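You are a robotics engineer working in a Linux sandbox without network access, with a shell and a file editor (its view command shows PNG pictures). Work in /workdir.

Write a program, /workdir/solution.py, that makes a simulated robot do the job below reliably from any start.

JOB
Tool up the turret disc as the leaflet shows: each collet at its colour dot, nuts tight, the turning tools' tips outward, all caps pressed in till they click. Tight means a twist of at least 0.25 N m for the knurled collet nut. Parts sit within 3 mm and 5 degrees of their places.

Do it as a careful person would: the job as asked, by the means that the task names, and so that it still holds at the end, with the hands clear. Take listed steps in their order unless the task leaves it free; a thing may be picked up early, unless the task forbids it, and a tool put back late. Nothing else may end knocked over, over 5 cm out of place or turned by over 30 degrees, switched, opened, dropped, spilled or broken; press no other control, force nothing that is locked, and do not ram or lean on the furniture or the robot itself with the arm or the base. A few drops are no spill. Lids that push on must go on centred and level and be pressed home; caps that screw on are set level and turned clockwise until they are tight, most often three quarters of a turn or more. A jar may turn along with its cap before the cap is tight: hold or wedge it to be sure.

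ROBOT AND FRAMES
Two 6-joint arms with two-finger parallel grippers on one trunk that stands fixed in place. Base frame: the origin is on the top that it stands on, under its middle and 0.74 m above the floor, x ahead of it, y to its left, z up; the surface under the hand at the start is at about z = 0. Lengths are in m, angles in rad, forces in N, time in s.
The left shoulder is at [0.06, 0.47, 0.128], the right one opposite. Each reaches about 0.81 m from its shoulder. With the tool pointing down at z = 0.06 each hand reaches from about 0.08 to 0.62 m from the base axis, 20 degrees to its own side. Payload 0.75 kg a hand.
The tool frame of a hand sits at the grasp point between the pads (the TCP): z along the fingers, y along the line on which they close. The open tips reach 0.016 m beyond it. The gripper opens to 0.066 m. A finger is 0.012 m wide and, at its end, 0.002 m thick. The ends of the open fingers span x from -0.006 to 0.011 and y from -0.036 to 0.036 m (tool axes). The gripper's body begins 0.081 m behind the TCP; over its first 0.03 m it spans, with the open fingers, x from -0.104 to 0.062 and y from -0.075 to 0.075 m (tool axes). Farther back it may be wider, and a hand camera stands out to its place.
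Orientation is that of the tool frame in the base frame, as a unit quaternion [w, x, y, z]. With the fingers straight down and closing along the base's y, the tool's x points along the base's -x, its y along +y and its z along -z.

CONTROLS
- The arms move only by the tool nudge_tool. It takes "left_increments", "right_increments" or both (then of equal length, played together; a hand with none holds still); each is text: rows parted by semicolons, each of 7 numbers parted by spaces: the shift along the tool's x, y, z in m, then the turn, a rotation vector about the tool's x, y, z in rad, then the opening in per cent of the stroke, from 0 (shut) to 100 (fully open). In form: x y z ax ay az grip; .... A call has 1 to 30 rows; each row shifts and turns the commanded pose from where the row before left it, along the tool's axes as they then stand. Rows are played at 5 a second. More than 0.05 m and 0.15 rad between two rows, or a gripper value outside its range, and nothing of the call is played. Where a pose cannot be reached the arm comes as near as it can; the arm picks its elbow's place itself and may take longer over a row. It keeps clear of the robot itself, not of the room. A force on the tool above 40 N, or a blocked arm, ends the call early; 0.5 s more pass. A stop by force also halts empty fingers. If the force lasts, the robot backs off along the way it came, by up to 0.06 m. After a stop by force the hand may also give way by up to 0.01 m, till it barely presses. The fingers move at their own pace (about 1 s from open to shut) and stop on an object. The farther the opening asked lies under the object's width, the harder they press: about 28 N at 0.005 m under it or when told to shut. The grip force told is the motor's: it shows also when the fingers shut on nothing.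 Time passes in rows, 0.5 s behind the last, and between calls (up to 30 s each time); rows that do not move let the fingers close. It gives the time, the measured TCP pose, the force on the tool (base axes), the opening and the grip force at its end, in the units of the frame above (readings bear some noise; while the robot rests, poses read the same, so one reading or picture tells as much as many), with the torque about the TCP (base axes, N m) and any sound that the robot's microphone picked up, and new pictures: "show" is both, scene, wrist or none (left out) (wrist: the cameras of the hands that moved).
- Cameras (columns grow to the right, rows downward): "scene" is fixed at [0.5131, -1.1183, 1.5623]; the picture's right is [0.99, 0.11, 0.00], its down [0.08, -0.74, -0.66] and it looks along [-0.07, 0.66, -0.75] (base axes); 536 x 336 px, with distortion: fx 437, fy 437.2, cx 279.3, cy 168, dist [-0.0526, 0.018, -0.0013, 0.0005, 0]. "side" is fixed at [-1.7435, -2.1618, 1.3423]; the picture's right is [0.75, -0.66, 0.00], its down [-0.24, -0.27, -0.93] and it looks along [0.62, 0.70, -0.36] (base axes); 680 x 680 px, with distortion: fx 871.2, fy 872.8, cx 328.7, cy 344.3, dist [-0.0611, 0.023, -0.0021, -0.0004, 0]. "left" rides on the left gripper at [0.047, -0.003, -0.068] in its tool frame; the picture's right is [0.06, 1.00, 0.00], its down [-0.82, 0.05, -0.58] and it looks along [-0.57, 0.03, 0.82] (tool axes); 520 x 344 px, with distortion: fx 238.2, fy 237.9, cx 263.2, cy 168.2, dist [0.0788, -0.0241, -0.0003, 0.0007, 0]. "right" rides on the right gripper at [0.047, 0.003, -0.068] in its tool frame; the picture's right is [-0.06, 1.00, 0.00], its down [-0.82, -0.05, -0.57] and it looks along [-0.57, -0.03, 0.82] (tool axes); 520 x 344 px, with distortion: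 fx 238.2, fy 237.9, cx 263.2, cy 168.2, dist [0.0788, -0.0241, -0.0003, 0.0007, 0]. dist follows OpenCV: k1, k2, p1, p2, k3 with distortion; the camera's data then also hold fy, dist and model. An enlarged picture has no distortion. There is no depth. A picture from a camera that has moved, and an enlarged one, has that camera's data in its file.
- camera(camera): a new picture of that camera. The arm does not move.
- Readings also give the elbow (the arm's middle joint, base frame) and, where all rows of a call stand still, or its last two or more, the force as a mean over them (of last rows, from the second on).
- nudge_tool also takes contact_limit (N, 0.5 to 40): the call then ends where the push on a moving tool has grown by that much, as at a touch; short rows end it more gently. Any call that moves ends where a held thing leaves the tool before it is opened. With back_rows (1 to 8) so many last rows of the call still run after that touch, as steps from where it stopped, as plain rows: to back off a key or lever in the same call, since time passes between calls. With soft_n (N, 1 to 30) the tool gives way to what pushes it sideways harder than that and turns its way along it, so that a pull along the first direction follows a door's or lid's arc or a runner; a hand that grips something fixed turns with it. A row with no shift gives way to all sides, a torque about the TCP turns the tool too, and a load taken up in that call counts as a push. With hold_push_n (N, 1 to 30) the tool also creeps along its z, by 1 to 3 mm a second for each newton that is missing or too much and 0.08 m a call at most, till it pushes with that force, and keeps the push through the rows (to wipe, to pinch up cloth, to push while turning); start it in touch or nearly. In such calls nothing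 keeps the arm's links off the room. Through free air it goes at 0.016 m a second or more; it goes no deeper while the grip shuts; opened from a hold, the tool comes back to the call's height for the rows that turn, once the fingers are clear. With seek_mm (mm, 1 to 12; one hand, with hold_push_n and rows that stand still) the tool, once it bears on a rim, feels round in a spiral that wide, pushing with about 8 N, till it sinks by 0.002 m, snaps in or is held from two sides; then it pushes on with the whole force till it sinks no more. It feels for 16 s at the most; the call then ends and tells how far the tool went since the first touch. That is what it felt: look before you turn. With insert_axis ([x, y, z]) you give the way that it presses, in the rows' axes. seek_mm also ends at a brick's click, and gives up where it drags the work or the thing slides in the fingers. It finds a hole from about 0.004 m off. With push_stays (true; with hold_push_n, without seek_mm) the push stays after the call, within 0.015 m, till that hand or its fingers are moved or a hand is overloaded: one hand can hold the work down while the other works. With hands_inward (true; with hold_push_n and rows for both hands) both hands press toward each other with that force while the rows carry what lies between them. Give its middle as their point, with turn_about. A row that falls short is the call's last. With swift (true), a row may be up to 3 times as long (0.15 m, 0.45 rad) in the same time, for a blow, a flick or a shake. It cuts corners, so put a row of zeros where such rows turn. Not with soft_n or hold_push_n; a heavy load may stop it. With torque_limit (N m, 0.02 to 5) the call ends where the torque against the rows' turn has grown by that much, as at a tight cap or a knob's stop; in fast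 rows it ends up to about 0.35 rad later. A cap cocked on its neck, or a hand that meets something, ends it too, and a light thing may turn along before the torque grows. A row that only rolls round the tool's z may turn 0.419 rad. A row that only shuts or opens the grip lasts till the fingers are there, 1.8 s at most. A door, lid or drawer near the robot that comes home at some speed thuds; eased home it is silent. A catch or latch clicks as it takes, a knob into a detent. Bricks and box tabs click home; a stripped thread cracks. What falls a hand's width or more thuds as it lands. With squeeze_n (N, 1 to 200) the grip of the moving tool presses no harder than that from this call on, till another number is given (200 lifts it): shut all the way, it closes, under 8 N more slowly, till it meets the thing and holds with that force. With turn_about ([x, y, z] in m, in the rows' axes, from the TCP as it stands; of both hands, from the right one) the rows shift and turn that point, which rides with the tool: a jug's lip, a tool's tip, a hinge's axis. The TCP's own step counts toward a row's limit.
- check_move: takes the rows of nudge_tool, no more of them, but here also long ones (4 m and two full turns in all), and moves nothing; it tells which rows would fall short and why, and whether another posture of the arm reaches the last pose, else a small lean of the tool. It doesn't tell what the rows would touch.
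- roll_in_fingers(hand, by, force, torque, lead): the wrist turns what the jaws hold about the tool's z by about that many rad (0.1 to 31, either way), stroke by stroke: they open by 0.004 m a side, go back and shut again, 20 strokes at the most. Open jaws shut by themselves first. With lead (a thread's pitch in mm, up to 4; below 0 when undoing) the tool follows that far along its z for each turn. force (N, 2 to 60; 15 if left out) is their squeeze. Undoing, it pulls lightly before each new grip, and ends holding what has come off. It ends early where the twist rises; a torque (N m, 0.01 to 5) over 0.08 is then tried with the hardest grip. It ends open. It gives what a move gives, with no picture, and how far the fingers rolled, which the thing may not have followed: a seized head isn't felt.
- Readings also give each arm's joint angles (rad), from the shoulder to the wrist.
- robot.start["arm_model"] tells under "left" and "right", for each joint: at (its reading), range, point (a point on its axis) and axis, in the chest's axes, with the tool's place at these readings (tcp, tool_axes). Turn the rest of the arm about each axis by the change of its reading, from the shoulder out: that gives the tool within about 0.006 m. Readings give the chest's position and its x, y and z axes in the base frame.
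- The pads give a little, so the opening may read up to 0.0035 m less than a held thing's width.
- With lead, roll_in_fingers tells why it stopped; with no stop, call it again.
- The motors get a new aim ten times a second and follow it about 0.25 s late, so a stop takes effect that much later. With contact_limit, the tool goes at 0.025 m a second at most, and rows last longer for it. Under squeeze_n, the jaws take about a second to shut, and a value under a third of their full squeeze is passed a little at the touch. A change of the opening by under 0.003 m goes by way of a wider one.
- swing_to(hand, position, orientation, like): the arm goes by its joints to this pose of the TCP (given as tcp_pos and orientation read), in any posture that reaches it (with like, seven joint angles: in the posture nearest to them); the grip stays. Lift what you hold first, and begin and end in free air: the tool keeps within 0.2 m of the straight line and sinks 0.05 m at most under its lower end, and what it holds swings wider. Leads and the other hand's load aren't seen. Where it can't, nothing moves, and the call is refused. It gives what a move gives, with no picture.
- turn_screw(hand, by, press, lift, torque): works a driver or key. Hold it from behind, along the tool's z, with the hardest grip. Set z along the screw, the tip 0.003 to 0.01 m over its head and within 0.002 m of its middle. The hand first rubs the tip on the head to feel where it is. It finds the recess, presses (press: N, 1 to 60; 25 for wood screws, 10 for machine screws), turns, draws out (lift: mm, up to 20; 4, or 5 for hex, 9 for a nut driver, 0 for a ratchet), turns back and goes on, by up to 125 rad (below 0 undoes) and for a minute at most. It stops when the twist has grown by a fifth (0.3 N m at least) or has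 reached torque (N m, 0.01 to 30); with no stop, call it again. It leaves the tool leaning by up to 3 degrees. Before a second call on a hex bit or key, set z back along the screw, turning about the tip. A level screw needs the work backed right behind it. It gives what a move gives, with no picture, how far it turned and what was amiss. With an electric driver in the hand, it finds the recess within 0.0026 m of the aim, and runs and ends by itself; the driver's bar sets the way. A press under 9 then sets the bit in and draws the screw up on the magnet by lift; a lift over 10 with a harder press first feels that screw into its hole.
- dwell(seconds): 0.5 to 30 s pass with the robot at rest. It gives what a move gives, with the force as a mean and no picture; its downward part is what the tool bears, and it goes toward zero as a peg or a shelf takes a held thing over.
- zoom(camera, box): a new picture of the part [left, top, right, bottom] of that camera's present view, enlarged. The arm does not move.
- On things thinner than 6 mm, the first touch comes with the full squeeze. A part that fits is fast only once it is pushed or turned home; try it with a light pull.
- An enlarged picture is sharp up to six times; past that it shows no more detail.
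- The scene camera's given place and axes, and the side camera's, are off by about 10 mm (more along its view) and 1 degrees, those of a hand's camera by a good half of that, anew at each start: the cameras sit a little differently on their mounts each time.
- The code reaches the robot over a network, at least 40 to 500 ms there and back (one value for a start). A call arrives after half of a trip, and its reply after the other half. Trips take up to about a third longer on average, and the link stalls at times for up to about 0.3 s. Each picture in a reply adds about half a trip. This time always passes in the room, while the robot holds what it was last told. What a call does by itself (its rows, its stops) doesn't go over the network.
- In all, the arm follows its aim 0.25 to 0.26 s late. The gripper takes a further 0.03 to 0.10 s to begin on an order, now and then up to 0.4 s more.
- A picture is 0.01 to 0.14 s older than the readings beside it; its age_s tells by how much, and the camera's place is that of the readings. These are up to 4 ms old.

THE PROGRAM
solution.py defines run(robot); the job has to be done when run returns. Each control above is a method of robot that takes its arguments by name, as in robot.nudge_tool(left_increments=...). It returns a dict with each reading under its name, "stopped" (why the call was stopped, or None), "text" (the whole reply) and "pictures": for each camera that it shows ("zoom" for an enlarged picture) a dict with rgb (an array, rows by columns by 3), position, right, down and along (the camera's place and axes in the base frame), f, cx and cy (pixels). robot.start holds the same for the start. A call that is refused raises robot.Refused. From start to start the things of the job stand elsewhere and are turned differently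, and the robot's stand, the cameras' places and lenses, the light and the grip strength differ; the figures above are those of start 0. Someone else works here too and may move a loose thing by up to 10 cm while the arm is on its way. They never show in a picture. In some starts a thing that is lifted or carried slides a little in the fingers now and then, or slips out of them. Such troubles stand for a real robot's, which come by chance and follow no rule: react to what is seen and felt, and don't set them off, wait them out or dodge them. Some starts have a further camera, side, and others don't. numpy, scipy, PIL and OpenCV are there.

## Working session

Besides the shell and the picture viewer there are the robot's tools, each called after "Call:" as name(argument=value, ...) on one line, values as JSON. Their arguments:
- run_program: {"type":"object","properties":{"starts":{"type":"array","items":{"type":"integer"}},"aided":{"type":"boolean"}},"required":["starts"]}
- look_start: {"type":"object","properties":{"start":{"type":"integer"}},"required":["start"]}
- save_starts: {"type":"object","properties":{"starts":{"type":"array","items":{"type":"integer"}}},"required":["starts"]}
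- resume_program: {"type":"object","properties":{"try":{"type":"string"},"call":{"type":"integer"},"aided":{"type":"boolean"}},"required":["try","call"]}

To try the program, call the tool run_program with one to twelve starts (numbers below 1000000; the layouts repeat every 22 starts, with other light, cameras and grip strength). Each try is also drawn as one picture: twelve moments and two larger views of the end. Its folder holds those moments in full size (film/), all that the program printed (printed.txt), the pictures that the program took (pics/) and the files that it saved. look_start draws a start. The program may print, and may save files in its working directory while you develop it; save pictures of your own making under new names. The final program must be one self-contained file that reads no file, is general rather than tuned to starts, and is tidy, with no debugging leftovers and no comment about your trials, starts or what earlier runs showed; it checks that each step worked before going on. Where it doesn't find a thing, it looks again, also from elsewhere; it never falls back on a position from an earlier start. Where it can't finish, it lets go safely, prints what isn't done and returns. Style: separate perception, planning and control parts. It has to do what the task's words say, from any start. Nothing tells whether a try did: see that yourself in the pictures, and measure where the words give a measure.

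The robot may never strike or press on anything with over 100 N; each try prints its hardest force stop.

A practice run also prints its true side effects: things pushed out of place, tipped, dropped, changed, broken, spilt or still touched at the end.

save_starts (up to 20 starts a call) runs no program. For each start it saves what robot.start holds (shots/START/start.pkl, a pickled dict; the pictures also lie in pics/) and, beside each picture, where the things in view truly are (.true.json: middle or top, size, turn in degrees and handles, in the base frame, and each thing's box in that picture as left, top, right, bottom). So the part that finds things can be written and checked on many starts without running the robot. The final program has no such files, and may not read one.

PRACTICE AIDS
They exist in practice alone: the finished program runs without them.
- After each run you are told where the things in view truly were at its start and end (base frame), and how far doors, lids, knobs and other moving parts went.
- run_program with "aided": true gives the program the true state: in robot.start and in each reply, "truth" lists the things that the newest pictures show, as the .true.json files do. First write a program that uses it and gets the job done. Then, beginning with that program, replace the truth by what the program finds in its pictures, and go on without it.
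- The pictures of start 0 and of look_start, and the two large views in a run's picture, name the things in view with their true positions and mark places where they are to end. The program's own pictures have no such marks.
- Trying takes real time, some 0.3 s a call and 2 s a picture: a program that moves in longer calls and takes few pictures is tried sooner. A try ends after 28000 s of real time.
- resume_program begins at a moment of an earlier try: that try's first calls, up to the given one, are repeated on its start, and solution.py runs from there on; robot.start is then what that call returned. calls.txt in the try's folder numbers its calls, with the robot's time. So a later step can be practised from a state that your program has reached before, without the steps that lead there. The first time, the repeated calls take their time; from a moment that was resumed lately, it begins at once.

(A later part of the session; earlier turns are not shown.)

```bash
cd /workdir && cat src/k_clearance.py src/l_grasps.py
```

```text
# =============================================================================
# Planning: clearance and paths
# =============================================================================

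ROOMY = 0.03
TRAVEL_HEIGHT = 0.095


class Obstacles:
    """The table, the given (shape, pose) bodies, and tool poses that have not worked."""

    def __init__(self, bodies, table=True, setbacks=()):
        self.table, self.setbacks = table, setbacks
        self.bodies = [(shape, inverse(frame), apply(frame, shape.skin)) for shape, frame in bodies]
        self.centres = np.array([apply(frame, shape.middle) for shape, frame in bodies]).reshape(-1, 3)
        self.radii = np.array([shape.radius for shape, _ in bodies])

    def clearance(self, shape, frame):
        """The smallest gap between a shape and the obstacles, counted up to ROOMY."""
        corners, back = apply(frame, shape.corners), inverse(frame)
        gap = min(ROOMY, corners[:, 2].min()) if self.table else ROOMY
        bounds = shape.distance_to(apply(back, self.centres)) - self.radii
        for i in np.argsort(bounds):
            if bounds[i] > gap or gap < -ROOMY / 10:
                break
            other, into, skin = self.bodies[i]
            local = apply(back, skin)
            local = local[((local > shape.bounds[0] - gap) & (local < shape.bounds[1] + gap)).all(axis=1)]
            gap = min(gap, other.distance_to(apply(into, corners)).min(), shape.distance_to(local).min(initial=gap))
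        return gap

    def wariness(self, tools):
        """A cost for each tool pose that is like one that has not worked."""
        costs = np.zeros(len(tools))
        for failed in self.setbacks:
            local = inverse(failed) @ tools
            costs += 2 * ((np.linalg.norm(local[:, :3, 3], axis=1) < 0.02) & (local[:, 2, 2] > 0.95) & (local[:, 1, 1] > 0.8))
        return costs

    def clearance_along(self, moving, tools):
        """The smallest gap over some tool poses; moving lists (shape, pose in the tool)."""
        gap = ROOMY
        for tool in tools:
            for shape, frame in moving:
                gap = min(gap, self.clearance(shape, tool @ frame))
            if gap < 0:
                break
        return gap


def line(start, end, step=0.012):
    count = int(np.linalg.norm(end[:3, 3] - start[:3, 3]) / step) + 2
    return [blend(start, end, share) for share in np.linspace(0, 1, count)]


def arc(chain, start, end, step=0.06):
    """Tool poses on the way that the joints take from one pose to another."""
    a, b = chain.joints_for(start), chain.joints_for(end)
    count = int((np.abs(b - a) * (1, 1, 0.8, 0.5, 0.5, 0.3)).max() / step) + 2
    return [chain.links(q)[2] for q in np.linspace(a, b, count)]


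def raised(chain, tool, height):
    """The pose lifted, and drawn in toward the shoulder as far as the arm's length needs."""
    tool = shift(z=height) @ tool
    inward = unit((chain.shoulder - tool[:3, 3]) * (1, 1, 0))
    for _ in range(20):
        if chain.stretch(tool) > 0.97:
            tool = shift(*inward * 0.01) @ tool
    return tool


def plan_path(chain, obstacles, moving, start, end, lowest):
    """Waypoints, joined by joint moves, that lead from start to end with room to spare; or None.

    All but short ways keep the hand and its load above the given height.
    """
    need = np.array([min(0.018, obstacles.clearance_along(moving, [tool])) for tool in (start, end)])
    need -= 0.2 * np.abs(need) + MM

    def is_clear(a, b):
        for tool in arc(chain, a, b)[1:]:
            away = np.array([np.linalg.norm(tool[:3, 3] - place[:3, 3]) for place in (start, end)])
            if obstacles.clearance_along(moving, [tool]) < min(0.018, *(need + 0.1 * away)):
                return False
        return True

    def above(tool, level):
        rise = level - min(apply(tool @ frame, shape.corners)[:, 2].min() for shape, frame in moving)
        return [raised(chain, tool, rise)] if rise > 0.01 else []

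    if np.abs(chain.joints_for(start) - chain.joints_for(end)).max() < 0.2 and is_clear(start, end):
        return [end]
    for level in (lowest, 0.14, 0.19, 0.24, 0.29):
        out, back = above(start, max(level, lowest)), above(end, max(level, lowest))
        between = (start[:3, 3] + end[:3, 3]) / 2
        upright = raised(chain, pose(between * (1, 1, 0), POINTING_DOWN[:3, :3]), level + 0.1)
        for stops in (out + back, out + [upright] + back):
            if all(is_clear(p, q) for p, q in zip([start] + stops, stops + [end])):
                return stops + [end]
    return None
# =============================================================================
# Planning: grasps
# =============================================================================

BACK_OFF = 0.07


class Grasp(NamedTuple):
    """A way to hold a part: the tool's pose in the part's frame, and the width that the fingers meet."""
    frame: np.ndarray
    width: float
    cost: float = 0.0
    family: tuple = ()   # the same for grasps that come from the same direction
    held: bool = False   # whether a hand has the part so just now


class Hold(NamedTuple):
    """An arm's grasp on a part that is at a certain pose, and the opening with which it comes and goes."""
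    cost: float
    chain: Chain = None
    grasp: Grasp = None
    frame: np.ndarray = None
    opening: float = 0.0

    @property
    def tool(self):
        return self.frame @ self.grasp.frame


NO_HOLD = Hold(np.inf)


def cheapest(choices):
    return min(choices, key=lambda choice: choice[0])


def pitched(height, azimuth, pitch, bite):
    """The tool, pitched from a part's axis, with its fingertips `bite` beyond a point on that axis."""
    return (shift(z=height) @ turn(UP, azimuth) @ turn(Y_AXIS, pitch) @ POINTING_DOWN
            @ shift(-PAD_X, 0, bite - TIP_Z))


@lru_cache(maxsize=None)
def grasps_of(kind):
    grasps = []
    pitches = np.union1d(np.arange(-170, 181, 10), (-25, -15, -5, 5, 15, 25))
    for band in kind.bands:
        azimuths = range(0, 360 // (kind.symmetry or 360), 360 // (band.sides or 24))
        heights = np.linspace(band.bottom + 3, band.top - 1, min(10, int((band.top - band.bottom) / 2.5) + 1))
        for height, bite, pitch in itertools.product(heights, (2.5, 6, 10), pitches):
            sine, cosine = abs(math.sin(pitch * DEG)) + 1e-6, math.cos(pitch * DEG)
            ahead, behind = min(bite / (abs(cosine) + 1e-6), 5.5 / sine), min(16, 6.5 / sine)
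            below, above = (ahead, behind) if cosine > 0 else (behind, ahead)
            low, high = max(band.bottom, height - below), min(band.top, height + above)
            if high - low < 5:
                continue
            overhang = abs((low + high) / 2 - kind.shape.middle[2] / MM) * sine
            cost = (band.cost + 2.5 * ramp(high - low, 13, 5) + 0.2 * (pitch < 0) + 0.01 * overhang
                    + sine * ramp(bite, 9, 2.5) * (0.3 if band.sides else 1.2))
            grasps += [Grasp(pitched(height * MM, azimuth * DEG, pitch * DEG, bite * MM), band.width, cost,
                             (band, azimuth, pitch)) for azimuth in azimuths]
    return grasps


def lowest_point(tools, tips_only=False):
    """How low the hand reaches at each of these poses."""
    corners = hand_shape(40).corners
    corners = corners[corners[:, 2] > 0] if tips_only else corners[ConvexHull(corners).vertices]
    return (tools[..., 2, :3] @ corners.T).min(axis=-1) + tools[..., 2, 3]


def crampedness(chain, tools):
    """A cost for fingers in the room round its own base that an arm keeps clear of."""
    costs, near = np.zeros(len(tools)), np.linalg.norm((tools[:, :3, 3] - chain.shoulder)[:, :2], axis=1) < 0.23
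    fingers = hand_shape(56).skin[hand_shape(56).skin[:, 2] > -0.06][::8]
    spots = tools[near, None, :3, 3] + fingers @ tools[near, :3, :3].swapaxes(1, 2)
    gaps = np.maximum(np.linalg.norm((spots - chain.shoulder)[..., :2], axis=-1) - 0.112, spots[..., 2] - 0.08)
    costs[near] = 8 * ramp(gaps.min(axis=1), 0.02, -0.012)
    return costs


SOUNDNESS = {}


def is_sound(kind, grasp):
    """Whether the hand keeps clear of the rest of the part."""
    key = kind, grasp.frame.tobytes()
    if key not in SOUNDNESS and not grasp.held:
        alone = Obstacles([(kind.shape, np.eye(4))], table=False)
        SOUNDNESS[key] = alone.clearance(hand_shape(round(grasp.width) + 3), grasp.frame) > 0.9 * MM
    return grasp.held or SOUNDNESS[key]


def way_in(tool):
    return [tool @ shift(z=-back) for back in (0, 0.012, 0.028, 0.048, BACK_OFF)]


def hand_at(opening):
    return [(hand_shape(round(opening)), np.eye(4))]


class Options:
    """How well one arm can use each grasp on a part at each of some places.

    places[p] lists the poses, all alike to look at, that the part may have at place p. rise is how far
    it travels straight up from there or down to there; floor is the level of what it stands on or in;
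    lean is the cost of a tool at 45 degrees, and blind that of a camera that looks past what lies below.
    """

    def __init__(self, chain, obstacles, kind, grasps, places, rise=0.0, floor=0.0, lean=0.4, blind=0.0):
        self.chain, self.obstacles, self.kind, self.grasps = chain, obstacles, kind, grasps
        self.places, self.rise, self.floor = np.array(places), rise, floor
        self.own = np.array([grasp.cost for grasp in grasps])
        self.rough = self.awkwardness(self.places @ np.array([grasp.frame for grasp in grasps])[:, None, None], lean, blind)
        self.bound = self.rough.min(axis=2)
        self.known = {}

    def awkwardness(self, tools, lean, blind):
        costs = np.full(tools.shape[:-2], np.inf)
        downward = (tools[..., 2, 2] < 0.2) & (tools[..., 2, 3] > -TIP_Z)
        downward[downward] = lowest_point(tools[downward], tips_only=True) > self.floor + 1.2 * MM
        downward[downward] = lowest_point(tools[downward]) > 1.2 * MM
        tools = tools[downward]
        ends = [tools, shift(z=self.rise) @ tools, tools @ shift(z=-BACK_OFF * 0.7)]
        joints = [self.chain.joints_for(end) for end in ends]
        swings = np.max([np.abs(q - joints[0]).max(axis=-1) for q in joints], axis=0)
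        costs[downward] = (np.max([self.chain.strain(end) for end in ends], axis=0) + ramp(swings, 0.45, 0.9)
                           + lean * (np.arccos(np.clip(-tools[:, 2, 2], -1, 1)) / (45 * DEG)) ** 2
                           + blind * ramp(tools[:, 2, :3] @ self.chain.mount[:3, 2], -0.65, -0.3)
                           + self.obstacles.wariness(tools) + crampedness(self.chain, tools) + np.where(swings > 0.9, np.inf, 0))
        return costs

    def best(self, i, place=0):
        """The best hold with grasp i at a place; its cost leaves out the grasp's own."""
        if (i, place) not in self.known:
            grasp, hold = self.grasps[i], NO_HOLD
            for k in np.argsort(self.rough[i, place]) if is_sound(self.kind, grasp) else ():
                if self.rough[i, place, k] >= hold.cost - 0.1:
                    break
                frame = self.places[place, k]
                crowding, opening = self.crowding(frame @ grasp.frame, grasp.width)
                hold = cheapest([hold, Hold(self.rough[i, place, k] + crowding, self.chain, grasp, frame, opening)])
            self.known[i, place] = hold
        return self.known[i, place]

    def crowding(self, tool, width):
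        """The cost of the hand's nearness to other things, and the opening that makes it least."""
        least = self.obstacles.clearance_along(hand_at(width), [tool])
        if least < 1.2 * MM:
            return np.inf, 0
        rising = line(tool, shift(z=self.rise) @ tool, 0.02)[1:]
        least = min(least, self.obstacles.clearance_along(hand_at(width), rising) + 2 * MM)
        costs = []
        for narrowness, more in enumerate((16, 8)):
            opening = min(66, round(width) + more)
            room = min(least, self.obstacles.clearance_along(hand_at(opening), way_in(tool)))
            costs.append((1.5 * ramp(room, 7 * MM, MM) + 0.6 * narrowness if room > 1.2 * MM else np.inf, opening))
            if room >= least:
                break
        return min(costs)


class InHand:
    """The one option for a part that an arm already holds."""

    def __init__(self, chain, kind, grasp):
        self.chain, self.kind, self.grasps = chain, kind, [grasp._replace(cost=0.0)]
        self.own, self.bound = np.zeros(1), np.zeros((1, 1))

    def best(self, i, place=0):
        return Hold(0.0, self.chain, self.grasps[0])


def best_grasp(stages, place=0, patience=250):
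    """The cost of the grasp that serves all the stages best, and its hold at each of them."""
    own = stages[0].own
    bounds = own + sum(stage.bound[:, place] for stage in stages)
    best = (np.inf, [NO_HOLD] * len(stages))
    for count, i in enumerate(np.argsort(bounds)):
        if bounds[i] >= best[0] - 0.015 * count or (count > patience and best[0] < np.inf):
            break
        cost, holds = own[i], []
        for stage in stages:
            if cost < best[0]:
                holds.append(stage.best(i, place))
                cost += holds[-1].cost
        best = cheapest([best, (cost, holds)])
    return best


def best_place(sides, costs, patience=25):
    """The cost of the place that suits all the sides best, each with a grasp of its own, and their holds."""
    bounds = costs + sum((side.own[:, None] + side.bound).min(axis=0) for side in sides)
    best = (np.inf, [NO_HOLD] * len(sides))
    for count, place in enumerate(np.argsort(bounds)[:patience]):
        if bounds[place] >= best[0] - 0.15 * count:
            break
        results = [best_grasp([side], place) for side in sides]
        best = cheapest([best, (costs[place] + sum(cost for cost, _ in results), [holds[0] for _, holds in results])])
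    return best


def shortlist(stage, allowed, count=10):
    """Good grasps from different directions that work at a stage, with its cost added to theirs."""
    bounds = np.where(allowed, stage.own + stage.bound[:, 0], np.inf)
    tries, chosen = Counter(), {}
    for i in np.argsort(bounds):
        grasp = stage.grasps[i]
        if bounds[i] == np.inf or len(chosen) == count or sum(tries.values()) > 150:
            break
        if grasp.family not in chosen and tries[grasp.family] < 8 and is_sound(stage.kind, grasp):
            tries[grasp.family] += 1
            if stage.best(i).cost < np.inf:
                chosen[grasp.family] = grasp._replace(cost=grasp.cost + stage.best(i).cost)
    return list(chosen.values())
```

```bash
cd /workdir && cat src/n_routes.py src/o_strokes.py src/q_scout.py src/j_tracking.py; cat tmp/e8.py
```

```text
# =============================================================================
# Planning: how a part gets to its place
# =============================================================================

class Route(NamedTuple):
    """The next leg of a part's way: to its "seat", to the "table", or through the "air" to the taker."""
    cost: float
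    way: str = ""
    start: Hold = NO_HOLD
    end: Hold = NO_HOLD
    taker: Hold = NO_HOLD


NO_ROUTE = Route(np.inf)


@lru_cache(maxsize=None)
def meeting_places():
    """Poses, above everything on the disc, at which a part may change hands."""
    turns = [turn(UP, yaw * DEG) @ turn(Y_AXIS, tilt * DEG) @ turn(UP, spin * DEG)
             for yaw in range(0, 360, 30) for tilt in range(0, 181, 30) for spin in range(0, 360, 30)]
    return np.array([shift(x, y, 0.22) @ turned for x in (0.24, 0.34) for y in (-0.06, 0.06) for turned in turns])


def free_spots(world, bodies, chains, count=14):
    """Roomy places on the table that the arms reach easily, and what each costs."""
    inside = cv2.erode(world.on_table.astype(np.uint8), np.ones((25, 25)))[::4, ::4] > 0
    spots = world.grid[::4, ::4][inside]
    room = np.min([shape.distance_to(apply(inverse(frame), spots + UP * height))
                   for shape, frame in bodies for height in (0.01, 0.04)], axis=0)
    costs = 2 * ramp(room, 0.11, 0.045)
    for chain in chains:
        costs += ramp(np.abs(np.linalg.norm((spots - chain.shoulder)[:, :2], axis=1) - 0.4), 0.05, 0.25)
    chosen = []
    for i in np.argsort(costs):
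        if len(chosen) < count and room[i] > 0.045 and all(np.linalg.norm(spots[i] - spots[k]) > 0.055 for k in chosen):
            chosen.append(i)
    return spots[chosen], costs[chosen]


class Router:
    """Finds the best way for one part to its seat: in one grasp if that is easy, else by a change of grasp."""

    EASY = 5.0
    CHANGE = 3.0

    def __init__(self, world, chains, step, thing, target):
        self.world, self.chains, self.step, self.thing, self.target = world, chains, step, thing, target
        self.kind = step.kind
        self.bodies = world.bodies(thing)
        self.obstacles = Obstacles(self.bodies, setbacks=world.setbacks)

    def options(self, chain, grasps, frames, **details):
        return Options(chain, self.obstacles, self.kind, grasps, [self.kind.twins(frame) for frame in frames], **details)

    def at_seat(self, chain, grasps, short=0.0):
        entry, over = self.step.entry * MM, self.step.over * MM
        return self.options(chain, grasps, [shift(z=short) @ self.target], rise=entry + over + 0.015 - short,
                            lean=1.2, blind=2, floor=self.target[2, 3] + entry * (not over))

    @cached_property
    def seats(self):
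        return {chain: self.at_seat(chain, grasps_of(self.kind)) for chain in self.chains}

    @cached_property
    def picks(self):
        floor = self.world.ground(self.thing.middle)
        return [self.options(chain, grasps_of(self.kind), [self.thing.frame], rise=0.04, floor=floor) for chain in self.chains]

    def direct(self, sources):
        """The best route in one grasp. A part that is already held may be left to sink the last of its way."""
        routes = []
        for source in sources:
            seats = [(0, self.seats[source.chain])] if not isinstance(source, InHand) else [
                (extra, self.at_seat(source.chain, source.grasps, short * MM))
                for extra, short in ((0, 3), (3, max(5, 0.4 * self.step.entry)))]
            for extra, seat in seats:
                cost, holds = best_grasp([source, seat])
                routes.append(Route(cost + extra, "seat", *holds))
        return cheapest(routes)

    def indirect(self, sources, best):
        """The best route with a change of grasp, or the given one if that is no worse."""
        upright, *other_rests = self.kind.rests
        searches = [lambda source: self.by_air(source)]
        if self.kind.stands:
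            searches.insert(0, lambda source: self.by_table(source, upright))
        searches += [lambda source, rest=rest: self.by_table(source, rest) for rest in other_rests]
        for count, search in enumerate(searches):
            if best.cost > self.EASY + 4 * count:
                best = cheapest([best] + [search(source) for source in sources])
        return best

    def on_table(self, stage, rest, frames):
        """The options to put down, or take up, the part in a resting pose with a grasp that suits the stage."""
        tools = self.kind.twins(rest) @ np.array([grasp.frame for grasp in stage.grasps])[:, None]
        grasps = shortlist(stage, (lowest_point(tools) > 1.2 * MM).any(axis=1))
        return grasps and self.options(stage.chain, grasps, frames, rise=0.03)

    def by_table(self, source, rest, onward=True):
        """Put the part down; with onward, so that an arm can take it from there straight to its seat."""
        routes = [NO_ROUTE]
        rolls = abs(rest[2, 2]) < 0.9 and not self.kind.symmetry
        for seat in self.seats.values() if onward else [source]:
            if np.isinf(seat.bound).all() or np.isinf(source.bound).all():
                continue
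            spots, costs = free_spots(self.world, self.bodies, {source.chain, seat.chain})
            headings = self.kind.headings(rest, 30 * DEG)
            frames = [shift(*spot) @ turn(UP, angle) @ rest for spot in spots for angle in headings]
            sides = [self.on_table(stage, rest, frames) for stage in ((source, seat) if onward else (source,))]
            if frames and all(sides):
                cost, (end, *_) = best_place(sides, np.repeat(costs, len(headings)))
                if cost < np.inf:
                    routes.append(Route(cost + self.CHANGE + 3 * rolls, "table", self.start_for(source, end), end))
        return cheapest(routes)

    @staticmethod
    def start_for(source, hold):
        return source.best(next(i for i, grasp in enumerate(source.grasps) if grasp.frame is hold.grasp.frame))

    def by_air(self, source):
        """Hand the part to the other arm, in a grasp with which that one can seat it."""
        seat = next(options for chain, options in self.seats.items() if chain is not source.chain)
        gives, takes = (np.flatnonzero(np.isfinite(stage.bound[:, 0])) for stage in (source, seat))
        if not len(gives) or not len(takes):
            return NO_ROUTE
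        spins = self.kind.twins(np.eye(4), 4)
        give_tools = np.array([source.grasps[i].frame for i in gives])
        take_tools = spins[:, None] @ np.array([seat.grasps[i].frame for i in takes])
        give_costs, take_costs = ((stage.own + stage.bound[:, 0])[some] for stage, some in ((source, gives), (seat, takes)))
        pairs = self.nearness(give_tools, take_tools)
        for _ in range(400):
            spin, a, b = np.unravel_index((pairs + give_costs[:, None] + take_costs).argmin(), pairs.shape)
            if np.isinf(pairs[spin, a, b] + give_costs[a] + take_costs[b]):
                break
            start, end = source.best(gives[a]), seat.best(takes[b])
            exact = source.own[gives[a]] + start.cost, seat.own[takes[b]] + end.cost
            if exact != (give_costs[a], take_costs[b]):
                give_costs[a], take_costs[b] = exact
                continue
            route = self.meeting(start, end._replace(grasp=end.grasp._replace(frame=take_tools[spin, b])))
            if route.cost < np.inf:
                return route._replace(cost=route.cost + sum(exact) + pairs[spin, a, b] + self.CHANGE + 1)
            alike = [[stage.grasps[i].family == hold.grasp.family for i in some]
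                     for stage, some, hold in ((source, gives, start), (seat, takes, end))]
            pairs[spin][np.ix_(*alike)] += 0.4
            pairs[spin, a, b] = np.inf
        return NO_ROUTE

    @staticmethod
    def nearness(gives, takes):
        """A rough cost for how near two hands on one part come to each other."""
        pads = [(tools @ (PAD_X, 0, TIP_Z - 5 * MM, 1))[..., 2].astype(np.float32) for tools in (gives, takes)]
        apart = np.abs(pads[0][:, None] - pads[1][:, None])
        facing, crossed = (gives[:, :3, axis].astype(np.float32) @ takes[..., :3, axis].swapaxes(1, 2).astype(np.float32)
                           for axis in (2, 1))
        costs = 2 * ramp(facing, -0.5, 0.1) + 2 * ramp(apart, 0.028, 0.012) * (0.3 + 0.7 * crossed ** 2)
        return np.where((facing > 0.2) | ((apart < 0.013) & (np.abs(crossed) > 0.5)), np.inf, costs)

    def meeting(self, giver, taker):
        """The route by which one hold's hand passes the part to the other's, if they leave each other room."""
        room = ROOMY
        for mover, stayer in ((giver, taker), (taker, giver)):
            still = Obstacles([(hand_shape(round(stayer.grasp.width)), stayer.grasp.frame)], table=False)
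            room = min(room, still.clearance_along(hand_at(mover.grasp.width + 12), way_in(mover.grasp.frame)))
        if room < 4 * MM:
            return NO_ROUTE
        frames = meeting_places() @ shift(*-self.kind.shape.middle)
        sides = [Options(hold.chain, self.obstacles, self.kind, [hold.grasp._replace(cost=0.0)], frames[:, None], lean=0.1)
                 for hold in (giver, taker)]
        wrists = [(frames @ hold.grasp.frame @ (0, 0, -hold.chain.hand, 1))[:, 1] for hold in (giver, taker)]
        apart = (wrists[0] - wrists[1]) * np.sign(giver.chain.shoulder[1])
        cost, holds = best_place(sides, np.where(apart > 0.2, ramp(apart, 0.3, 0.2), np.inf))
        if cost == np.inf:
            return NO_ROUTE
        end, taking = (hold._replace(opening=min(66, hold.grasp.width + 12)) for hold in holds)
        return Route(cost + ramp(room, 10 * MM, 4 * MM), "air", giver, end, taking)

    def aside(self, sources):
        """Put the part down in a roomier place, upright if that can be done."""
        routes = [self.by_table(source, rest, onward=False) for rest in self.kind.free_rests for source in sources]
        return cheapest(routes)
# =============================================================================
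# Planning: turning a nut
# =============================================================================

STROKE_STEP = 15 * DEG


def plan_stroke(chains, obstacles, frame):
    """The best chain, and its run of tool poses clockwise round a seated nut; (None, None) if no hand gets at it."""
    best = (np.inf, None, None)
    for pitch, chain in itertools.product(sorted(range(-35, 36, 5), key=abs), chains):
        if 0.08 * abs(pitch) > best[0]:
            break
        grasp = pitched(17 * MM, 0, pitch * DEG, 7 * MM) @ shift(2 * MM)
        tools = np.array([frame @ turn(UP, -k * STROKE_STEP) @ grasp for k in range(24)])
        costs = np.maximum(chain.strain(tools), chain.strain(tools @ shift(z=-BACK_OFF * 0.7)))
        for k in np.flatnonzero(np.isfinite(costs)):
            room = obstacles.clearance_along(hand_at(NUT_OPENING), way_in(tools[k]))
            costs[k] += 1.5 * ramp(room, 8 * MM, 2 * MM) if room > 2 * MM else np.inf
        joints = chain.joints_for(tools)
        for first, count in itertools.product(range(24), range(3, 16)):
            run = np.arange(first, first + count) % 24
            cost = 0.08 * abs(pitch) + costs[run].max() + 12 / (count - 1)
            if cost < best[0] and np.abs(np.diff(joints[run], axis=0)).max() < 0.45:
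                best = (cost, chain, tools[run])
    return best[1:]
# =============================================================================
# Control: looking about
# =============================================================================

class Scout:
    """Takes the hands' cameras round the table and keeps the world up to date."""

    def __init__(self, crew):
        self.crew, self.world = crew, crew.world
        self.eyes = []   # where the present search has looked from

    def tour(self, arm, places, stops, *apart_from):
        """Bring an arm to one good viewpoint after another; yields its lookout at each."""
        lookout = Lookout(arm.lens, places, self.world.bodies(*apart_from), self.eyes)
        for _ in range(stops):
            tool = lookout.next(arm.tool)
            if tool is None:
                return
            self.crew.go(arm, tool)
            if arm.opening < arm.STROKE:
                arm.set_opening(arm.STROKE)
            yield lookout

    def share(self, spots):
        """For each empty hand, the spots that lie nearer to it than to another."""
        arms = [arm for arm in self.crew.arms if not arm.held]
        nearest = np.argmin([np.linalg.norm(spots - arm.chain.shoulder, axis=1) for arm in arms], axis=0)
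        return [(arm, nearest == i) for i, arm in enumerate(arms) if (nearest == i).any()]

    def sweep(self, stops, near=None, within=None):
        """Wide views that cover the table as far as the arms reach, or a part of it."""
        spots = self.world.grid[::8, ::8][self.world.on_table[::8, ::8]]
        spots = spots[np.linalg.norm(spots - near * (1, 1, 0), axis=1) < within] if near is not None else spots
        spots = spots + UP * (self.world.ground(spots) + 0.02)[:, None]
        views = []
        for arm, mine in self.share(spots):
            mine &= np.linalg.norm(spots - arm.chain.shoulder, axis=1) < 0.7
            if mine.any():
                for lookout in self.tour(arm, spots[mine, None], stops):
                    views.append(arm.view())
                    if lookout.wanted.max() < 0.15:
                        break
        return views

    def close_ups(self, spots, radius=0.045, *apart_from):
        """Enlarged views of each spot, from two sides at least."""
        spots, views = np.array(spots), []
        for arm, mine in self.share(spots):
            places = np.array([ring_round(spot, radius) for spot in spots[mine]])
            counts = np.zeros(len(places))
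            for lookout in self.tour(arm, places, 2 + len(places), *apart_from):
                due = (lookout.seen > 0.2 * lookout.seen.max()) & (counts < 2)
                while due.any():
                    views.append(arm.zoom(places[np.argmax(due * lookout.seen)], 3.5))
                    shown = views[-1].shows(views[-1].pixels(places.reshape(-1, 3))).reshape(len(places), -1).all(axis=1)
                    shown[np.argmax(due * lookout.seen)] = True
                    counts += shown & due
                    due &= ~shown
                lookout.wanted = (counts < 2) / (1 + 0.5 * counts)
        return views

    def calibrate(self):
        """Sweep the table, and learn the arms' errors from the disc; returns the views."""
        survey = Survey(self.world, [arm.chain for arm in self.crew.arms])
        for arm in self.crew.arms:
            arm.move([shift(z=VANTAGE_HEIGHT - arm.tool[2, 3]) @ arm.tool], straight=True)
        views = self.sweep(12)
        for arm in self.crew.arms:
            survey.learn_camera([view for view in views if view.chain is arm.chain])
        survey.find_disc(views)
        if survey.disc is None:
            views += self.sweep(20)
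            survey.find_disc(views)
        if survey.disc is None:
            raise Trouble("the disc was not found")
        for arm in self.crew.arms:
            arm.lens.relocate()
            views += [arm.view() for _ in self.tour(arm, [ring_round(survey.disc.frame[:3, 3] + UP * 0.02, 0.06)], 6)]
        if not survey.find_disc(views):
            raise Trouble("the disc was not seen by both hands")
        survey.refine(views)
        return views

    def survey(self):
        """Find everything that the job needs, and what stands in its way."""
        views = self.calibrate()
        self.world.find_table(views)
        self.take_stock(views)
        self.hunt(PARTS, 1)

    def missing(self, kinds):
        return list((Counter(kinds) - Counter(thing.kind for thing in self.world.things)).elements())

    def hunt(self, kinds, rounds):
        """Search the whole table, from new viewpoints each round, while one of these things is lacking."""
        for _ in range(rounds):
            if self.missing(kinds):
                self.take_stock(self.sweep(14))

    def look_again(self, spot):
        """Forget the loose things round a spot, and find them anew."""
        held = [arm.held for arm in self.crew.arms]
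        stale = [thing for thing in self.world.things if thing.kind in (*PARTS, PLATE, RACK) and not thing.fitted
                 and thing not in held and np.linalg.norm((thing.middle - spot)[:2]) < 0.11 + thing.shape.radius]
        stale += [thing for thing in self.world.things if self.world.rack_round(thing.frame) in stale and thing not in held]
        views = self.sweep(6, spot, 0.22)
        self.world.things = [thing for thing in self.world.things if thing not in stale]
        self.take_stock(views, spot, 0.35)

    def take_stock(self, views, near=None, within=None):
        """Find whatever the world lacks, starting from these wide views."""
        for kind in self.missing([LEAFLET, PLATE, RACK]):
            if not Search(self.world, views).find([kind])[0]:
                views += self.sweep(8)
                Search(self.world, views).find([kind])
        self.crew.lowest = TRAVEL_HEIGHT
        for rack in self.world.all_of(RACK):
            if self.missing(RACKED) and (near is None or np.linalg.norm(rack.middle - near) < within):
                close = self.close_ups(apply(rack.frame, [(0, y, 0.015) for y in (-0.07, 0, 0.07)]), 0.055)
                Search(self.world, close).find_racked(self.missing(RACKED), rack)
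                views += close
        if self.missing(PARTS):
            views += self.find(self.missing(PARTS), views, near, within)
        self.eyes = self.eyes + [view.frame[:3, 3] for view in views] if self.missing(PARTS) else []

    def find(self, kinds, views, near=None, within=None):
        """Search wide views for things, and enter those that close-ups bear out; returns the close-ups."""
        sighted, doubtful = Search(self.world, views).find(kinds, near, within)
        spots = [thing.middle for thing in sighted]
        for _, kind, frame in doubtful:
            spot = apply(frame, kind.shape.middle)
            if len(spots) < len(kinds) + 1 and all(np.linalg.norm(spot - other) > 0.03 for other in spots):
                spots.append(spot)
        close = self.close_ups(spots, 0.045, *sighted) if spots else []
        self.world.things = [thing for thing in self.world.things if thing not in sighted]
        if close:
            Search(self.world, close).find(kinds, near, within)
        return close
# =============================================================================
# Perception: keeping track of a part in close views
# =============================================================================

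def sight_resting(world, view, thing):
    """The (score, pose) of a thing that should still be about where it was."""
    spread = [4 * MM, 4 * MM, 0.4 * MM, 0.5 * DEG, 0.5 * DEG, 5 * DEG]
    search = Search(world, [view], thing)
    guesses = [thing.frame, search.slide(thing.shape, thing.frame, [view], 8 * MM)[1]]
    return search.judge(thing.kind, guesses, [view], (4, 3, 2, 1, 0.7), spread, known=True)


def between_fingers(grip, grasp):
    """The part's pose in the tool as shut fingers allow it: it can only slide and pivot between them."""
    return twist(untwist(grip @ grasp.frame) * (1, 0, 1, 0, 1, 0)) @ inverse(grasp.frame)


def sight_held(view, tool, shape, grip, others=()):
    """Fit a held part, allowing that it has slid or pivoted between the fingers."""
    def fit(x, z, angle, reaches=(2, 1.4, 1, 0.7, 0.5)):
        slid = shift(x * MM, 0, z * MM) @ PAD @ turn(Y_AXIS, angle * DEG) @ inverse(PAD)
        return fit_pose(shape, tool @ slid @ grip, [view], np.array(reaches) * MM,
                        [1.5 * MM, 0.4 * MM, 1.5 * MM, 0.5 * DEG, 2 * DEG, 0.7 * DEG], tool[:3, :3], others)

    best = max((fit(x, z, 0) for x, z in ((0, 0), (1.5, 0), (-1.5, 0), (0, 2), (0, -2))), key=lambda found: found.support)
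    down = -tool[2, [0, 2]]
    far = itertools.product((0, 4, 8, -4), (0, 7, -7, 15, -15, 25, -25)) if best.support < 0.5 else ((4, 0), (8, 0))
    other = max((fit(*down * depth, angle, (3, 2, 1.4, 1, 0.7, 0.5)) for depth, angle in far), key=lambda found: found.support)
    return other if other.support > 1.15 * best.support else best


def sight_seated(world, views, thing, place, heights):
    """Fit a part that is on its seat's axis, starting from each of some heights above its place; the best (fit, height)."""
    fits = [fit_pose(thing.shape, shift(z=height * MM) @ place, views, np.array([2.5, 2, 1.4, 1, 0.7]) * MM,
                     [0.6 * MM, 0.6 * MM, 1.5 * MM, DEG, DEG, 2 * DEG], others=world.bodies(thing)) for height in heights]
    best = max(fits, key=lambda fit: fit.support * (1.15 if fit is fits[0] else 1))
    return best, (apply(best.frame, thing.shape.middle) - apply(place, thing.shape.middle))[2] / MM


def sight_fixed(world, view, thing, frame):
    """Fit a thing on the disc, or the disc itself, for the small error of the arm's present posture."""
    return fit_pose(thing.shape, frame, [view], np.array([3, 2, 1.5, 1, 0.7]) * MM,
                    [1.5 * MM, 1.5 * MM, MM, 0.25 * DEG, 0.25 * DEG, 0.3 * DEG], others=world.bodies(thing))


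def sight_offered(view, thing, hand, tool):
    """Fit a part that the other hand holds out."""
    return fit_pose(thing.shape, thing.frame, [view], np.array([5, 4, 3, 2, 1.4, 1, 0.7]) * MM,
                    [2 * MM] * 3 + [1 * DEG] * 3, others=[(hand, tool)])
def zt(arm): return np.array(arm.link.reply[arm.side+'_wrist_torque'])[2]
@hook(Arm,'move')
def _(old,s,*a,**k):
    h=heading(s.tool); r=old(s,*a,**k)
    if 'torque_limit' in k: say('  stroke %.0f tz %.2f'%(wrap(heading(s.tool)-h)/DEG,zt(s)),s.force,'gap %.1f'%s.gap,mm(s.tool[:3,3]),'%.0f'%r['t'])
    return r
MODE=[0]
@hook(Fitter,'tighten')
def _(old,F,nut):
    crew=F.crew; mode=MODE[0]; MODE[0]+=1
    arm,tools=old(F,nut); say('first stop',len(tools),said(crew.link.reply))
    arm.rest(3); say('rest %.2f'%zt(arm))
    if mode:
        arm.set_opening(NUT_OPENING); arm.rest(2); say('open %.2f'%zt(arm)); arm.move([tools[2],tools[0]],straight=True); say('back %.2f'%zt(arm)); arm.set_opening(0); say('shut %.2f'%zt(arm)); h=heading(arm.tool)
        if mode==1:
            for k in range(14):
                r=arm.send([np.r_[0,0,0,0,0,.05],np.zeros(6)]); say('   cmd %.2f turned %.1f tz %.2f'%(.05*(k+1),wrap(heading(arm.tool)-h)/DEG,zt(arm)),arm.force,'gap %.1f'%arm.gap)
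                if abs(zt(arm))>.8: break
        else:
            r=arm.send([np.r_[0,0,0,0,0,.04]]*20,torque_limit=.4); say('   turned %.1f tz %.2f'%(wrap(heading(arm.tool)-h)/DEG,zt(arm)),said(r)); arm.rest(3); say('rest %.2f'%zt(arm))
    arm.relax(); F.handler.let_go(arm,NUT_OPENING); F.inspect(arm,nut,0)
def run(robot):
    crew,resumed=make_crew(robot); job=Job(crew); W=crew.world
    try:
        if not resumed:
            job.scout.survey(); say('missing',[k.name for k in job.scout.missing(PARTS)],crew.link.reply['t'])
        for step in STEPS[sum(t.fitted for t in W.things):]: job.do(step)
        checkpoint(crew,'end')
        for arm in crew.arms: crew.park(arm)
    except (Exception,Abort): traceback.print_exc()
    savelog(); print('calls',CALLS[0],'troubles',len(TROUBLES))
```

```bash
cd /workdir && cat tmp/devlog.py; cat tmp/rv.py; cat tmp/t41.py; cat tmp/t44.py; cat tmp/res.py
```

```text
import pickle, time, traceback, base64, zlib, os
np.set_printoptions(precision=1, suppress=True, linewidth=200)
LOG=[]; CALLS=[0]; STATES={}; START={}
KINDS={k.name:k for k in [DISC,PLATE,RACK,LEAFLET,MAST,ARM_BASE,*PARTS]}
_call=Link.call
def _logged(self, control, **a):
    r=_call(self, control, **a); CALLS[0]+=1
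    LOG.append((CALLS[0],control,a,{k:v for k,v in r.items() if k!='pictures'},{k:{n:x for n,x in p.items() if n!='rgb'} for k,p in r.get('pictures',{}).items()}))
    return r
Link.call=_logged
FITS=[]
def checkpoint(crew,tag=''):
    th=crew.world.things
    STATES[CALLS[0]]=dict(tag=tag,things=[(t.kind.name,{k:(th.index(v) if isinstance(v,Thing) else v) for k,v in vars(t).items() if k not in('kind','shape')}) for t in th],on_table=crew.world.on_table.copy(),
       arms=[dict(errors=a.chain.errors.copy(),gains=a.chain.camera_gains,lead=a.command.copy(),opening=a.opening,held=th.index(a.held) if a.held else None,grip=a.grip,grasp=a.grasp and tuple(a.grasp._replace(family=()))) for a in crew.arms],reply={k:v for k,v in crew.link.reply.items() if k!='pictures'})
def savelog(name='log.pkl'): open('dev.txt','w').write('\n'.join(DEV)+'\n'); pickle.dump(dict(start=START,log=LOG,states=STATES,fits=FITS),open(name,'wb'))
class _Start:
    def __init__(s,start): s.start=start
def make_crew(robot):
    if 'RESUME' not in globals():
        START.update(robot.start); START['pictures']={k:dict(p,rgb=np.zeros_like(p['rgb'])) for k,p in robot.start['pictures'].items() if k in('left','right')}
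        return Crew(robot),False
    start,n,S=pickle.loads(zlib.decompress(base64.b64decode(RESUME))); START.update(start); CALLS[0]=n
    crew=Crew(_Start(start)); crew.link.robot=robot; crew.link.reply={**start,**S['reply'],**robot.start}; crew.lowest=TRAVEL_HEIGHT
    crew.world.things=th=[Thing(KINDS[n],d['frame']) for n,d in S['things']]; crew.world.on_table=S['on_table']
    for t,(n,d) in zip(th,S['things']):
        vars(t).update(d)
    for a,d in zip(crew.arms,S['arms']):
        a.chain.errors=d['errors']; a.chain.camera_gains=d['gains']; a.chain.calibrated=True; a.lens.relocate(); a.command=d['lead']; a.opening=d['opening']; a.grip=d['grip']; a.grasp=d.get('grasp') and Grasp(*d['grasp']); a.held=None if d['held'] is None else th[d['held']]
    return crew,True
def note(view,things,tag):
    im=view.rgb[:,:,::-1].copy()
    for k,(shape,F) in enumerate(things):
        _,px,_,_=outline_in(view,shape,inverse(view.frame)@F)
        for u,v in px: cv2.circle(im,(int(round(u)),int(round(v))),0,[(0,0,255),(0,255,255),(255,0,255)][k%3],-1)
    cv2.imwrite('n%04d_%s.png'%(CALLS[0],tag),im)
def said(r): return ' / '.join(l for l in r['text'].split('\n') if not l.startswith(('left_','right_','chest','t:','left joints','right joints')))

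def mm(v): return np.round(np.asarray(v)/MM,1)
def tw(T): v=untwist(T); return np.r_[v[:3]/MM,v[3:]/DEG].round(1)
DEV=[]
def say(*a):
    DEV.append(' '.join(map(str,('[%d]'%CALLS[0],*a))))
def desc(h):
    if h.chain is None: return '-'
    G=h.grasp.frame; return '%s p%d h%.0f w%d c%.1f o%d'%(h.chain.side[0],angle_between(G[:3,2],-UP)/DEG*(1 if G[2,0]>=0 else -1),apply(G,(PAD_X,0,TIP_Z))[2]*1000,h.grasp.width,h.cost,h.opening)
def hook(owner,name):
    def deco(f):
        old=getattr(owner,name) if owner else globals()[name]
        new=lambda *a,**k: f(old,*a,**k)
        if owner: setattr(owner,name,staticmethod(new) if isinstance(vars(owner)[name],staticmethod) else new)
        else: globals()[name]=new
    return deco
@hook(None,'sight_resting')
def _(old,world,view,thing):
    sc,F=old(world,view,thing); note(view,[(thing.shape,F)],'pre'); FITS.append((CALLS[0],'pre',F,thing.kind.name)); say(' pre %.2f'%sc,mm(apply(F,thing.shape.middle)-thing.middle)); return sc,F
@hook(None,'sight_held')
def _(old,view,tool,shape,grip,*a,**k):
    f=old(view,tool,shape,grip,*a,**k); g=inverse(tool)@f.frame; note(view,[(shape,f.frame)],'held')
    FITS.append((CALLS[0],'held',f.frame)); say(' held %.2f/%d'%(f.support,f.seen),mm(apply(g,shape.middle)-apply(grip,shape.middle)),rotvec(g[:3,:3]@grip[:3,:3].T)/DEG); return f
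@hook(None,'sight_fixed')
def _(old,world,view,thing,frame):
    f=old(world,view,thing,frame); note(view,[(thing.shape,f.frame)]+[(t.shape,t.frame) for t in world.things if t.frame[2,3]>.06 and t.kind in PARTS and not t.fitted],'seat')
    say(' seat %s %.2f/%d'%(thing.kind.name,f.support,f.seen),mm(apply(f.frame,thing.shape.middle)-apply(frame,thing.shape.middle))); return f
@hook(None,'sight_offered')
def _(old,view,thing,*a):
    f=old(view,thing,*a); note(view,[(thing.shape,f.frame)],'offer'); say(' offer %.2f/%d'%(f.support,f.seen),mm(apply(f.frame,thing.shape.middle)-thing.middle)); return f
@hook(Handler,'pick')
def _(old,s,thing,hold): say('pick',thing.kind.name,mm(thing.middle),'up %.1f'%thing.frame[2,2],desc(hold)); return old(s,thing,hold)
@hook(Handler,'grab')
def _(old,s,arm,thing,grasp):
    old(s,arm,thing,grasp); say(' grabbed gap %.1f'%arm.gap,tw(inverse(thing.frame@grasp.frame)@arm.tool))
@hook(Handler,'set_down')
def _(old,s,hold): checkpoint(s.crew,'set'); say('set down',mm(hold.frame[:3,3]),'up %.1f'%hold.frame[2,2],desc(hold)); return old(s,hold)
@hook(Handler,'hand_over')
def _(old,s,a,b): checkpoint(s.crew,'over'); say('hand over',mm(a.frame[:3,3]),desc(a),'|',desc(b)); return old(s,a,b)
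@hook(Fitter,'insert')
def _(old,s,hold): checkpoint(s.crew,'ins'); say('insert',s.step,desc(hold)); return old(s,hold)
@hook(Fitter,'tighten')
def _(old,s,nut): checkpoint(s.crew,'screw'); return old(s,nut)
@hook(Job,'do')
def _(old,s,step):
    checkpoint(s.crew,'%s %d'%(step.kind.name,step.number)); savelog(); return old(s,step)
class Abort(BaseException): pass
BUDGET=[1600,12]; TROUBLES=[]
@hook(Job,'recover')
def _(old,s,trouble):
    TROUBLES.append(trouble); say('TROUBLE',trouble); checkpoint(s.crew,'trouble')
    if len(TROUBLES)>BUDGET[1]: raise Abort()
    return old(s,trouble)
@hook(Link,'call')
def _(old,s,control,**a):
    if len(LOG)>BUDGET[0]: raise Abort()
    r=old(s,control,**a)
    if r.get('heard') or r.get('stopped'): say('   ',r.get('heard') or '',(r.get('stopped') or '')[:70])
    return r
TRACE=[]
@hook(Arm,'send')
def _(old,s,*a,**k):
    r=old(s,*a,**k)
    if s.held: TRACE.append((s.held.frame.copy(),s.push.copy()))
    return r
@hook(Fitter,'lower')
def _(old,s,arm,probe):
    del TRACE[:]; ok=old(s,arm,probe); T=s.error@s.place; ax=np.array([np.cross(arm.tool[:3,1],UP),arm.tool[:3,1],UP])
    rows=['%.1f,%.1f,%.0f'%tuple(ax@(F-T)[:3,3]/MM)+('(%.0f)'%(-l[2]/MM) if l[2]<-2*MM else '') for F,l in TRACE if (F-T)[2,3]<(s.step.entry+6)*MM]
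    say(' lower',ok,probe,' '.join(rows)); return ok
@hook(Fitter,'sight_seat')
def _(old,s,arm): s.error=old(s,arm); return s.error
@hook(None,'sight_seated')
def _(old,world,views,thing,place,heights):
    f,h=old(world,views,thing,place,heights); note(views[0],[(thing.shape,f.frame)],'done'); FITS.append((CALLS[0],'done',f.frame,thing.kind.name))
    say(' done %.2f/%d h%.1f'%(f.support,f.seen,h),mm(apply(f.frame,thing.shape.middle)-apply(place,thing.shape.middle))[:2],'tilt %.1f'%(angle_between(f.frame[:3,2],UP)/DEG)); return f,h
exec(open('/workdir/tmp/dev.py').read())
KINDS={k.name:k for k in [DISC,PLATE,RACK,LEAFLET,MAST,ARM_BASE,*PARTS]}
class Run:
    def __init__(s,name):
        s.dir='/workdir/runs/'+name; s.D=D=pickle.load(open(s.dir+'/log.pkl','rb'))
        files=sorted((f for f in glob.glob(s.dir+'/pics/*.png') if int(os.path.basename(f).split('_')[0])>0),key=lambda f:int(os.path.basename(f).split('_')[0]))
        calls=[c for c in D['log'] if c[4]]; files=files[len(files)-len(calls):] if len(files)>len(calls) else files
        s.files={c[0]:f for c,f in zip(calls,files)}; s.log={c[0]:c for c in D['log']}
        s.chains={k:Chain(D['start'],k) for k in('left','right')}
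        if D['states']:
            for c,d in zip(s.chains.values(),list(D['states'].values())[-1]['arms']): c.errors=d['errors']; c.camera_gains=d['gains']; c.calibrated=True
    def reply(s,n):
        r=dict(s.D['start'])
        for k in range(n-6,n+1):
            if k in s.log: r.update(s.log[k][3])
        return r
    def side(s,n): return s.log[n][2]['camera']
    def view(s,n):
        c=s.log[n]; p=dict(list(c[4].values())[0],rgb=cv2.imread(s.files[n])[:,:,::-1].copy())
        return HandView(p,s.chains[s.side(n)],s.reply(n))
    def tool(s,n,side=None):
        c=s.chains[side or s.side(n)]; r=c.read_tool(s.reply(n)); return c.true_tool(r,c.joints_for(r))
    def state(s,n): return s.D['states'][max(k for k in s.D['states'] if k<=n)]
    def world(s,n):
        S=s.state(n); W=World(s.chains.values()); W.things=[Thing(KINDS[k],d['frame']) for k,d in S['things']]; W.on_table=S['on_table']
        for t,(k,d) in zip(W.things,S['things']): vars(t).update(d)
        return W
    def notes(s,tag): return sorted(int(os.path.basename(f)[1:5]) for f in glob.glob(s.dir+'/n*_%s.png'%tag))
    def held(s,n):
        S=s.state(n); a=S['arms'][s.side(n)=='right']
        return (KINDS[S['things'][a['held']][0]],a['grip'],a['grasp']) if a['held'] is not None else (None,None,None)
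def big(view,items,scale=2,crop=None):
    im=(np.clip((view.rgb[:,:,::-1]/255.)**0.6,0,1)*255).astype(np.uint8)
    im=cv2.resize(im,None,fx=scale,fy=scale,interpolation=cv2.INTER_CUBIC)
    for k,(shape,F) in enumerate(items):
        for u,v in (outline_in(view,shape,inverse(view.frame)@F)[1]+.5)*scale-.5: cv2.circle(im,(int(round(u)),int(round(v))),1,[(0,0,255),(0,255,255),(255,0,255)][k%3],-1)
    return im
exec(open('/workdir/tmp/rv.py').read())
for name in ('023_start134','023_start136'):
    R=Run(name); print([(n,s['tag']) for n,s in R.D['states'].items()][-16:])
    n=max(k for k,s in R.D['states'].items() if s['tag']=='trouble'); S=R.D['states'][n]; W=R.world(n)
    step=STEPS[sum(t.fitted for t in W.things)]; print(step)
    for ch,a in zip(R.chains.values(),S['arms']):
        if a['held'] is None: continue
        th=W.things[a['held']]; g=Grasp(*a['grasp']); print(th.kind.name,untwist(a['grip']@g.frame)*[1e3,1e3,1e3,57,57,57])
        G=g._replace(frame=inverse(a['grip']))
        print('sound',is_sound(th.kind,g),is_sound(th.kind,G),[Obstacles([(th.shape,np.eye(4))],table=False).clearance(hand_shape(round(g.width)+3),x.frame) for x in (g,G)])
        r=Router(W,list(R.chains.values()),step,th,W.all_of(DISC)[0].frame@step.place)
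        for x in (g,G):
            o=r.at_seat(ch,[x],3*MM); print(o.rough,o.best(0).cost)
exec(open('/workdir/tmp/rv.py').read())
np.set_printoptions(precision=1,suppress=True,linewidth=200)
R=Run(sys.argv[1]); a,b=int(sys.argv[2]),int(sys.argv[3]); side=sys.argv[4] if len(sys.argv)>4 else 'left'; ch=R.chains[side]
prev=None; ref=R.tool(b,side)
for k in range(a,b+1):
    c=R.log[k]; r=R.reply(k); rows=c[2].get(side+'_increments',''); T=R.tool(k,side); q=ch.joints_for(ch.read_tool(r))
    M=np.eye(4)
    for x in rows.split(';') if rows else []:
        v=np.array(x.split(),float); M=M@pose(v[:3],rot(v[3:6]))
    if prev is not None:
        print(k,c[1][:5],'%2d'%len(rows.split(';')),'cmd',prev[0][:3,:3]@M[:3,3]*1000,prev[0][:3,:3]@rotvec(M[:3,:3])/DEG,'got',(T-prev[0])[:3,3]*1000,rotvec(T[:3,:3]@prev[0][:3,:3].T)/DEG,'dq',(q-prev[1])*1000,'pos',T[:3,3]*1000,'F',np.array(r[side+'_wrist_force']),c[3].get('stopped') or '')
    prev=T,q
print(q/DEG)
# usage: res.py rundir [call]  -> lists checkpoints, or writes tmp/resume.py
import sys,pickle,zlib,base64
D=pickle.load(open('/workdir/runs/%s/log.pkl'%sys.argv[1],'rb'))
if len(sys.argv)<3: print([(n,s['tag']) for n,s in D['states'].items()]); sys.exit()
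n=int(sys.argv[2]); open('/workdir/tmp/resume.py','w').write('RESUME=%r\n'%base64.b64encode(zlib.compress(pickle.dumps((D['start'],n,D['states'][n])))).decode())
```

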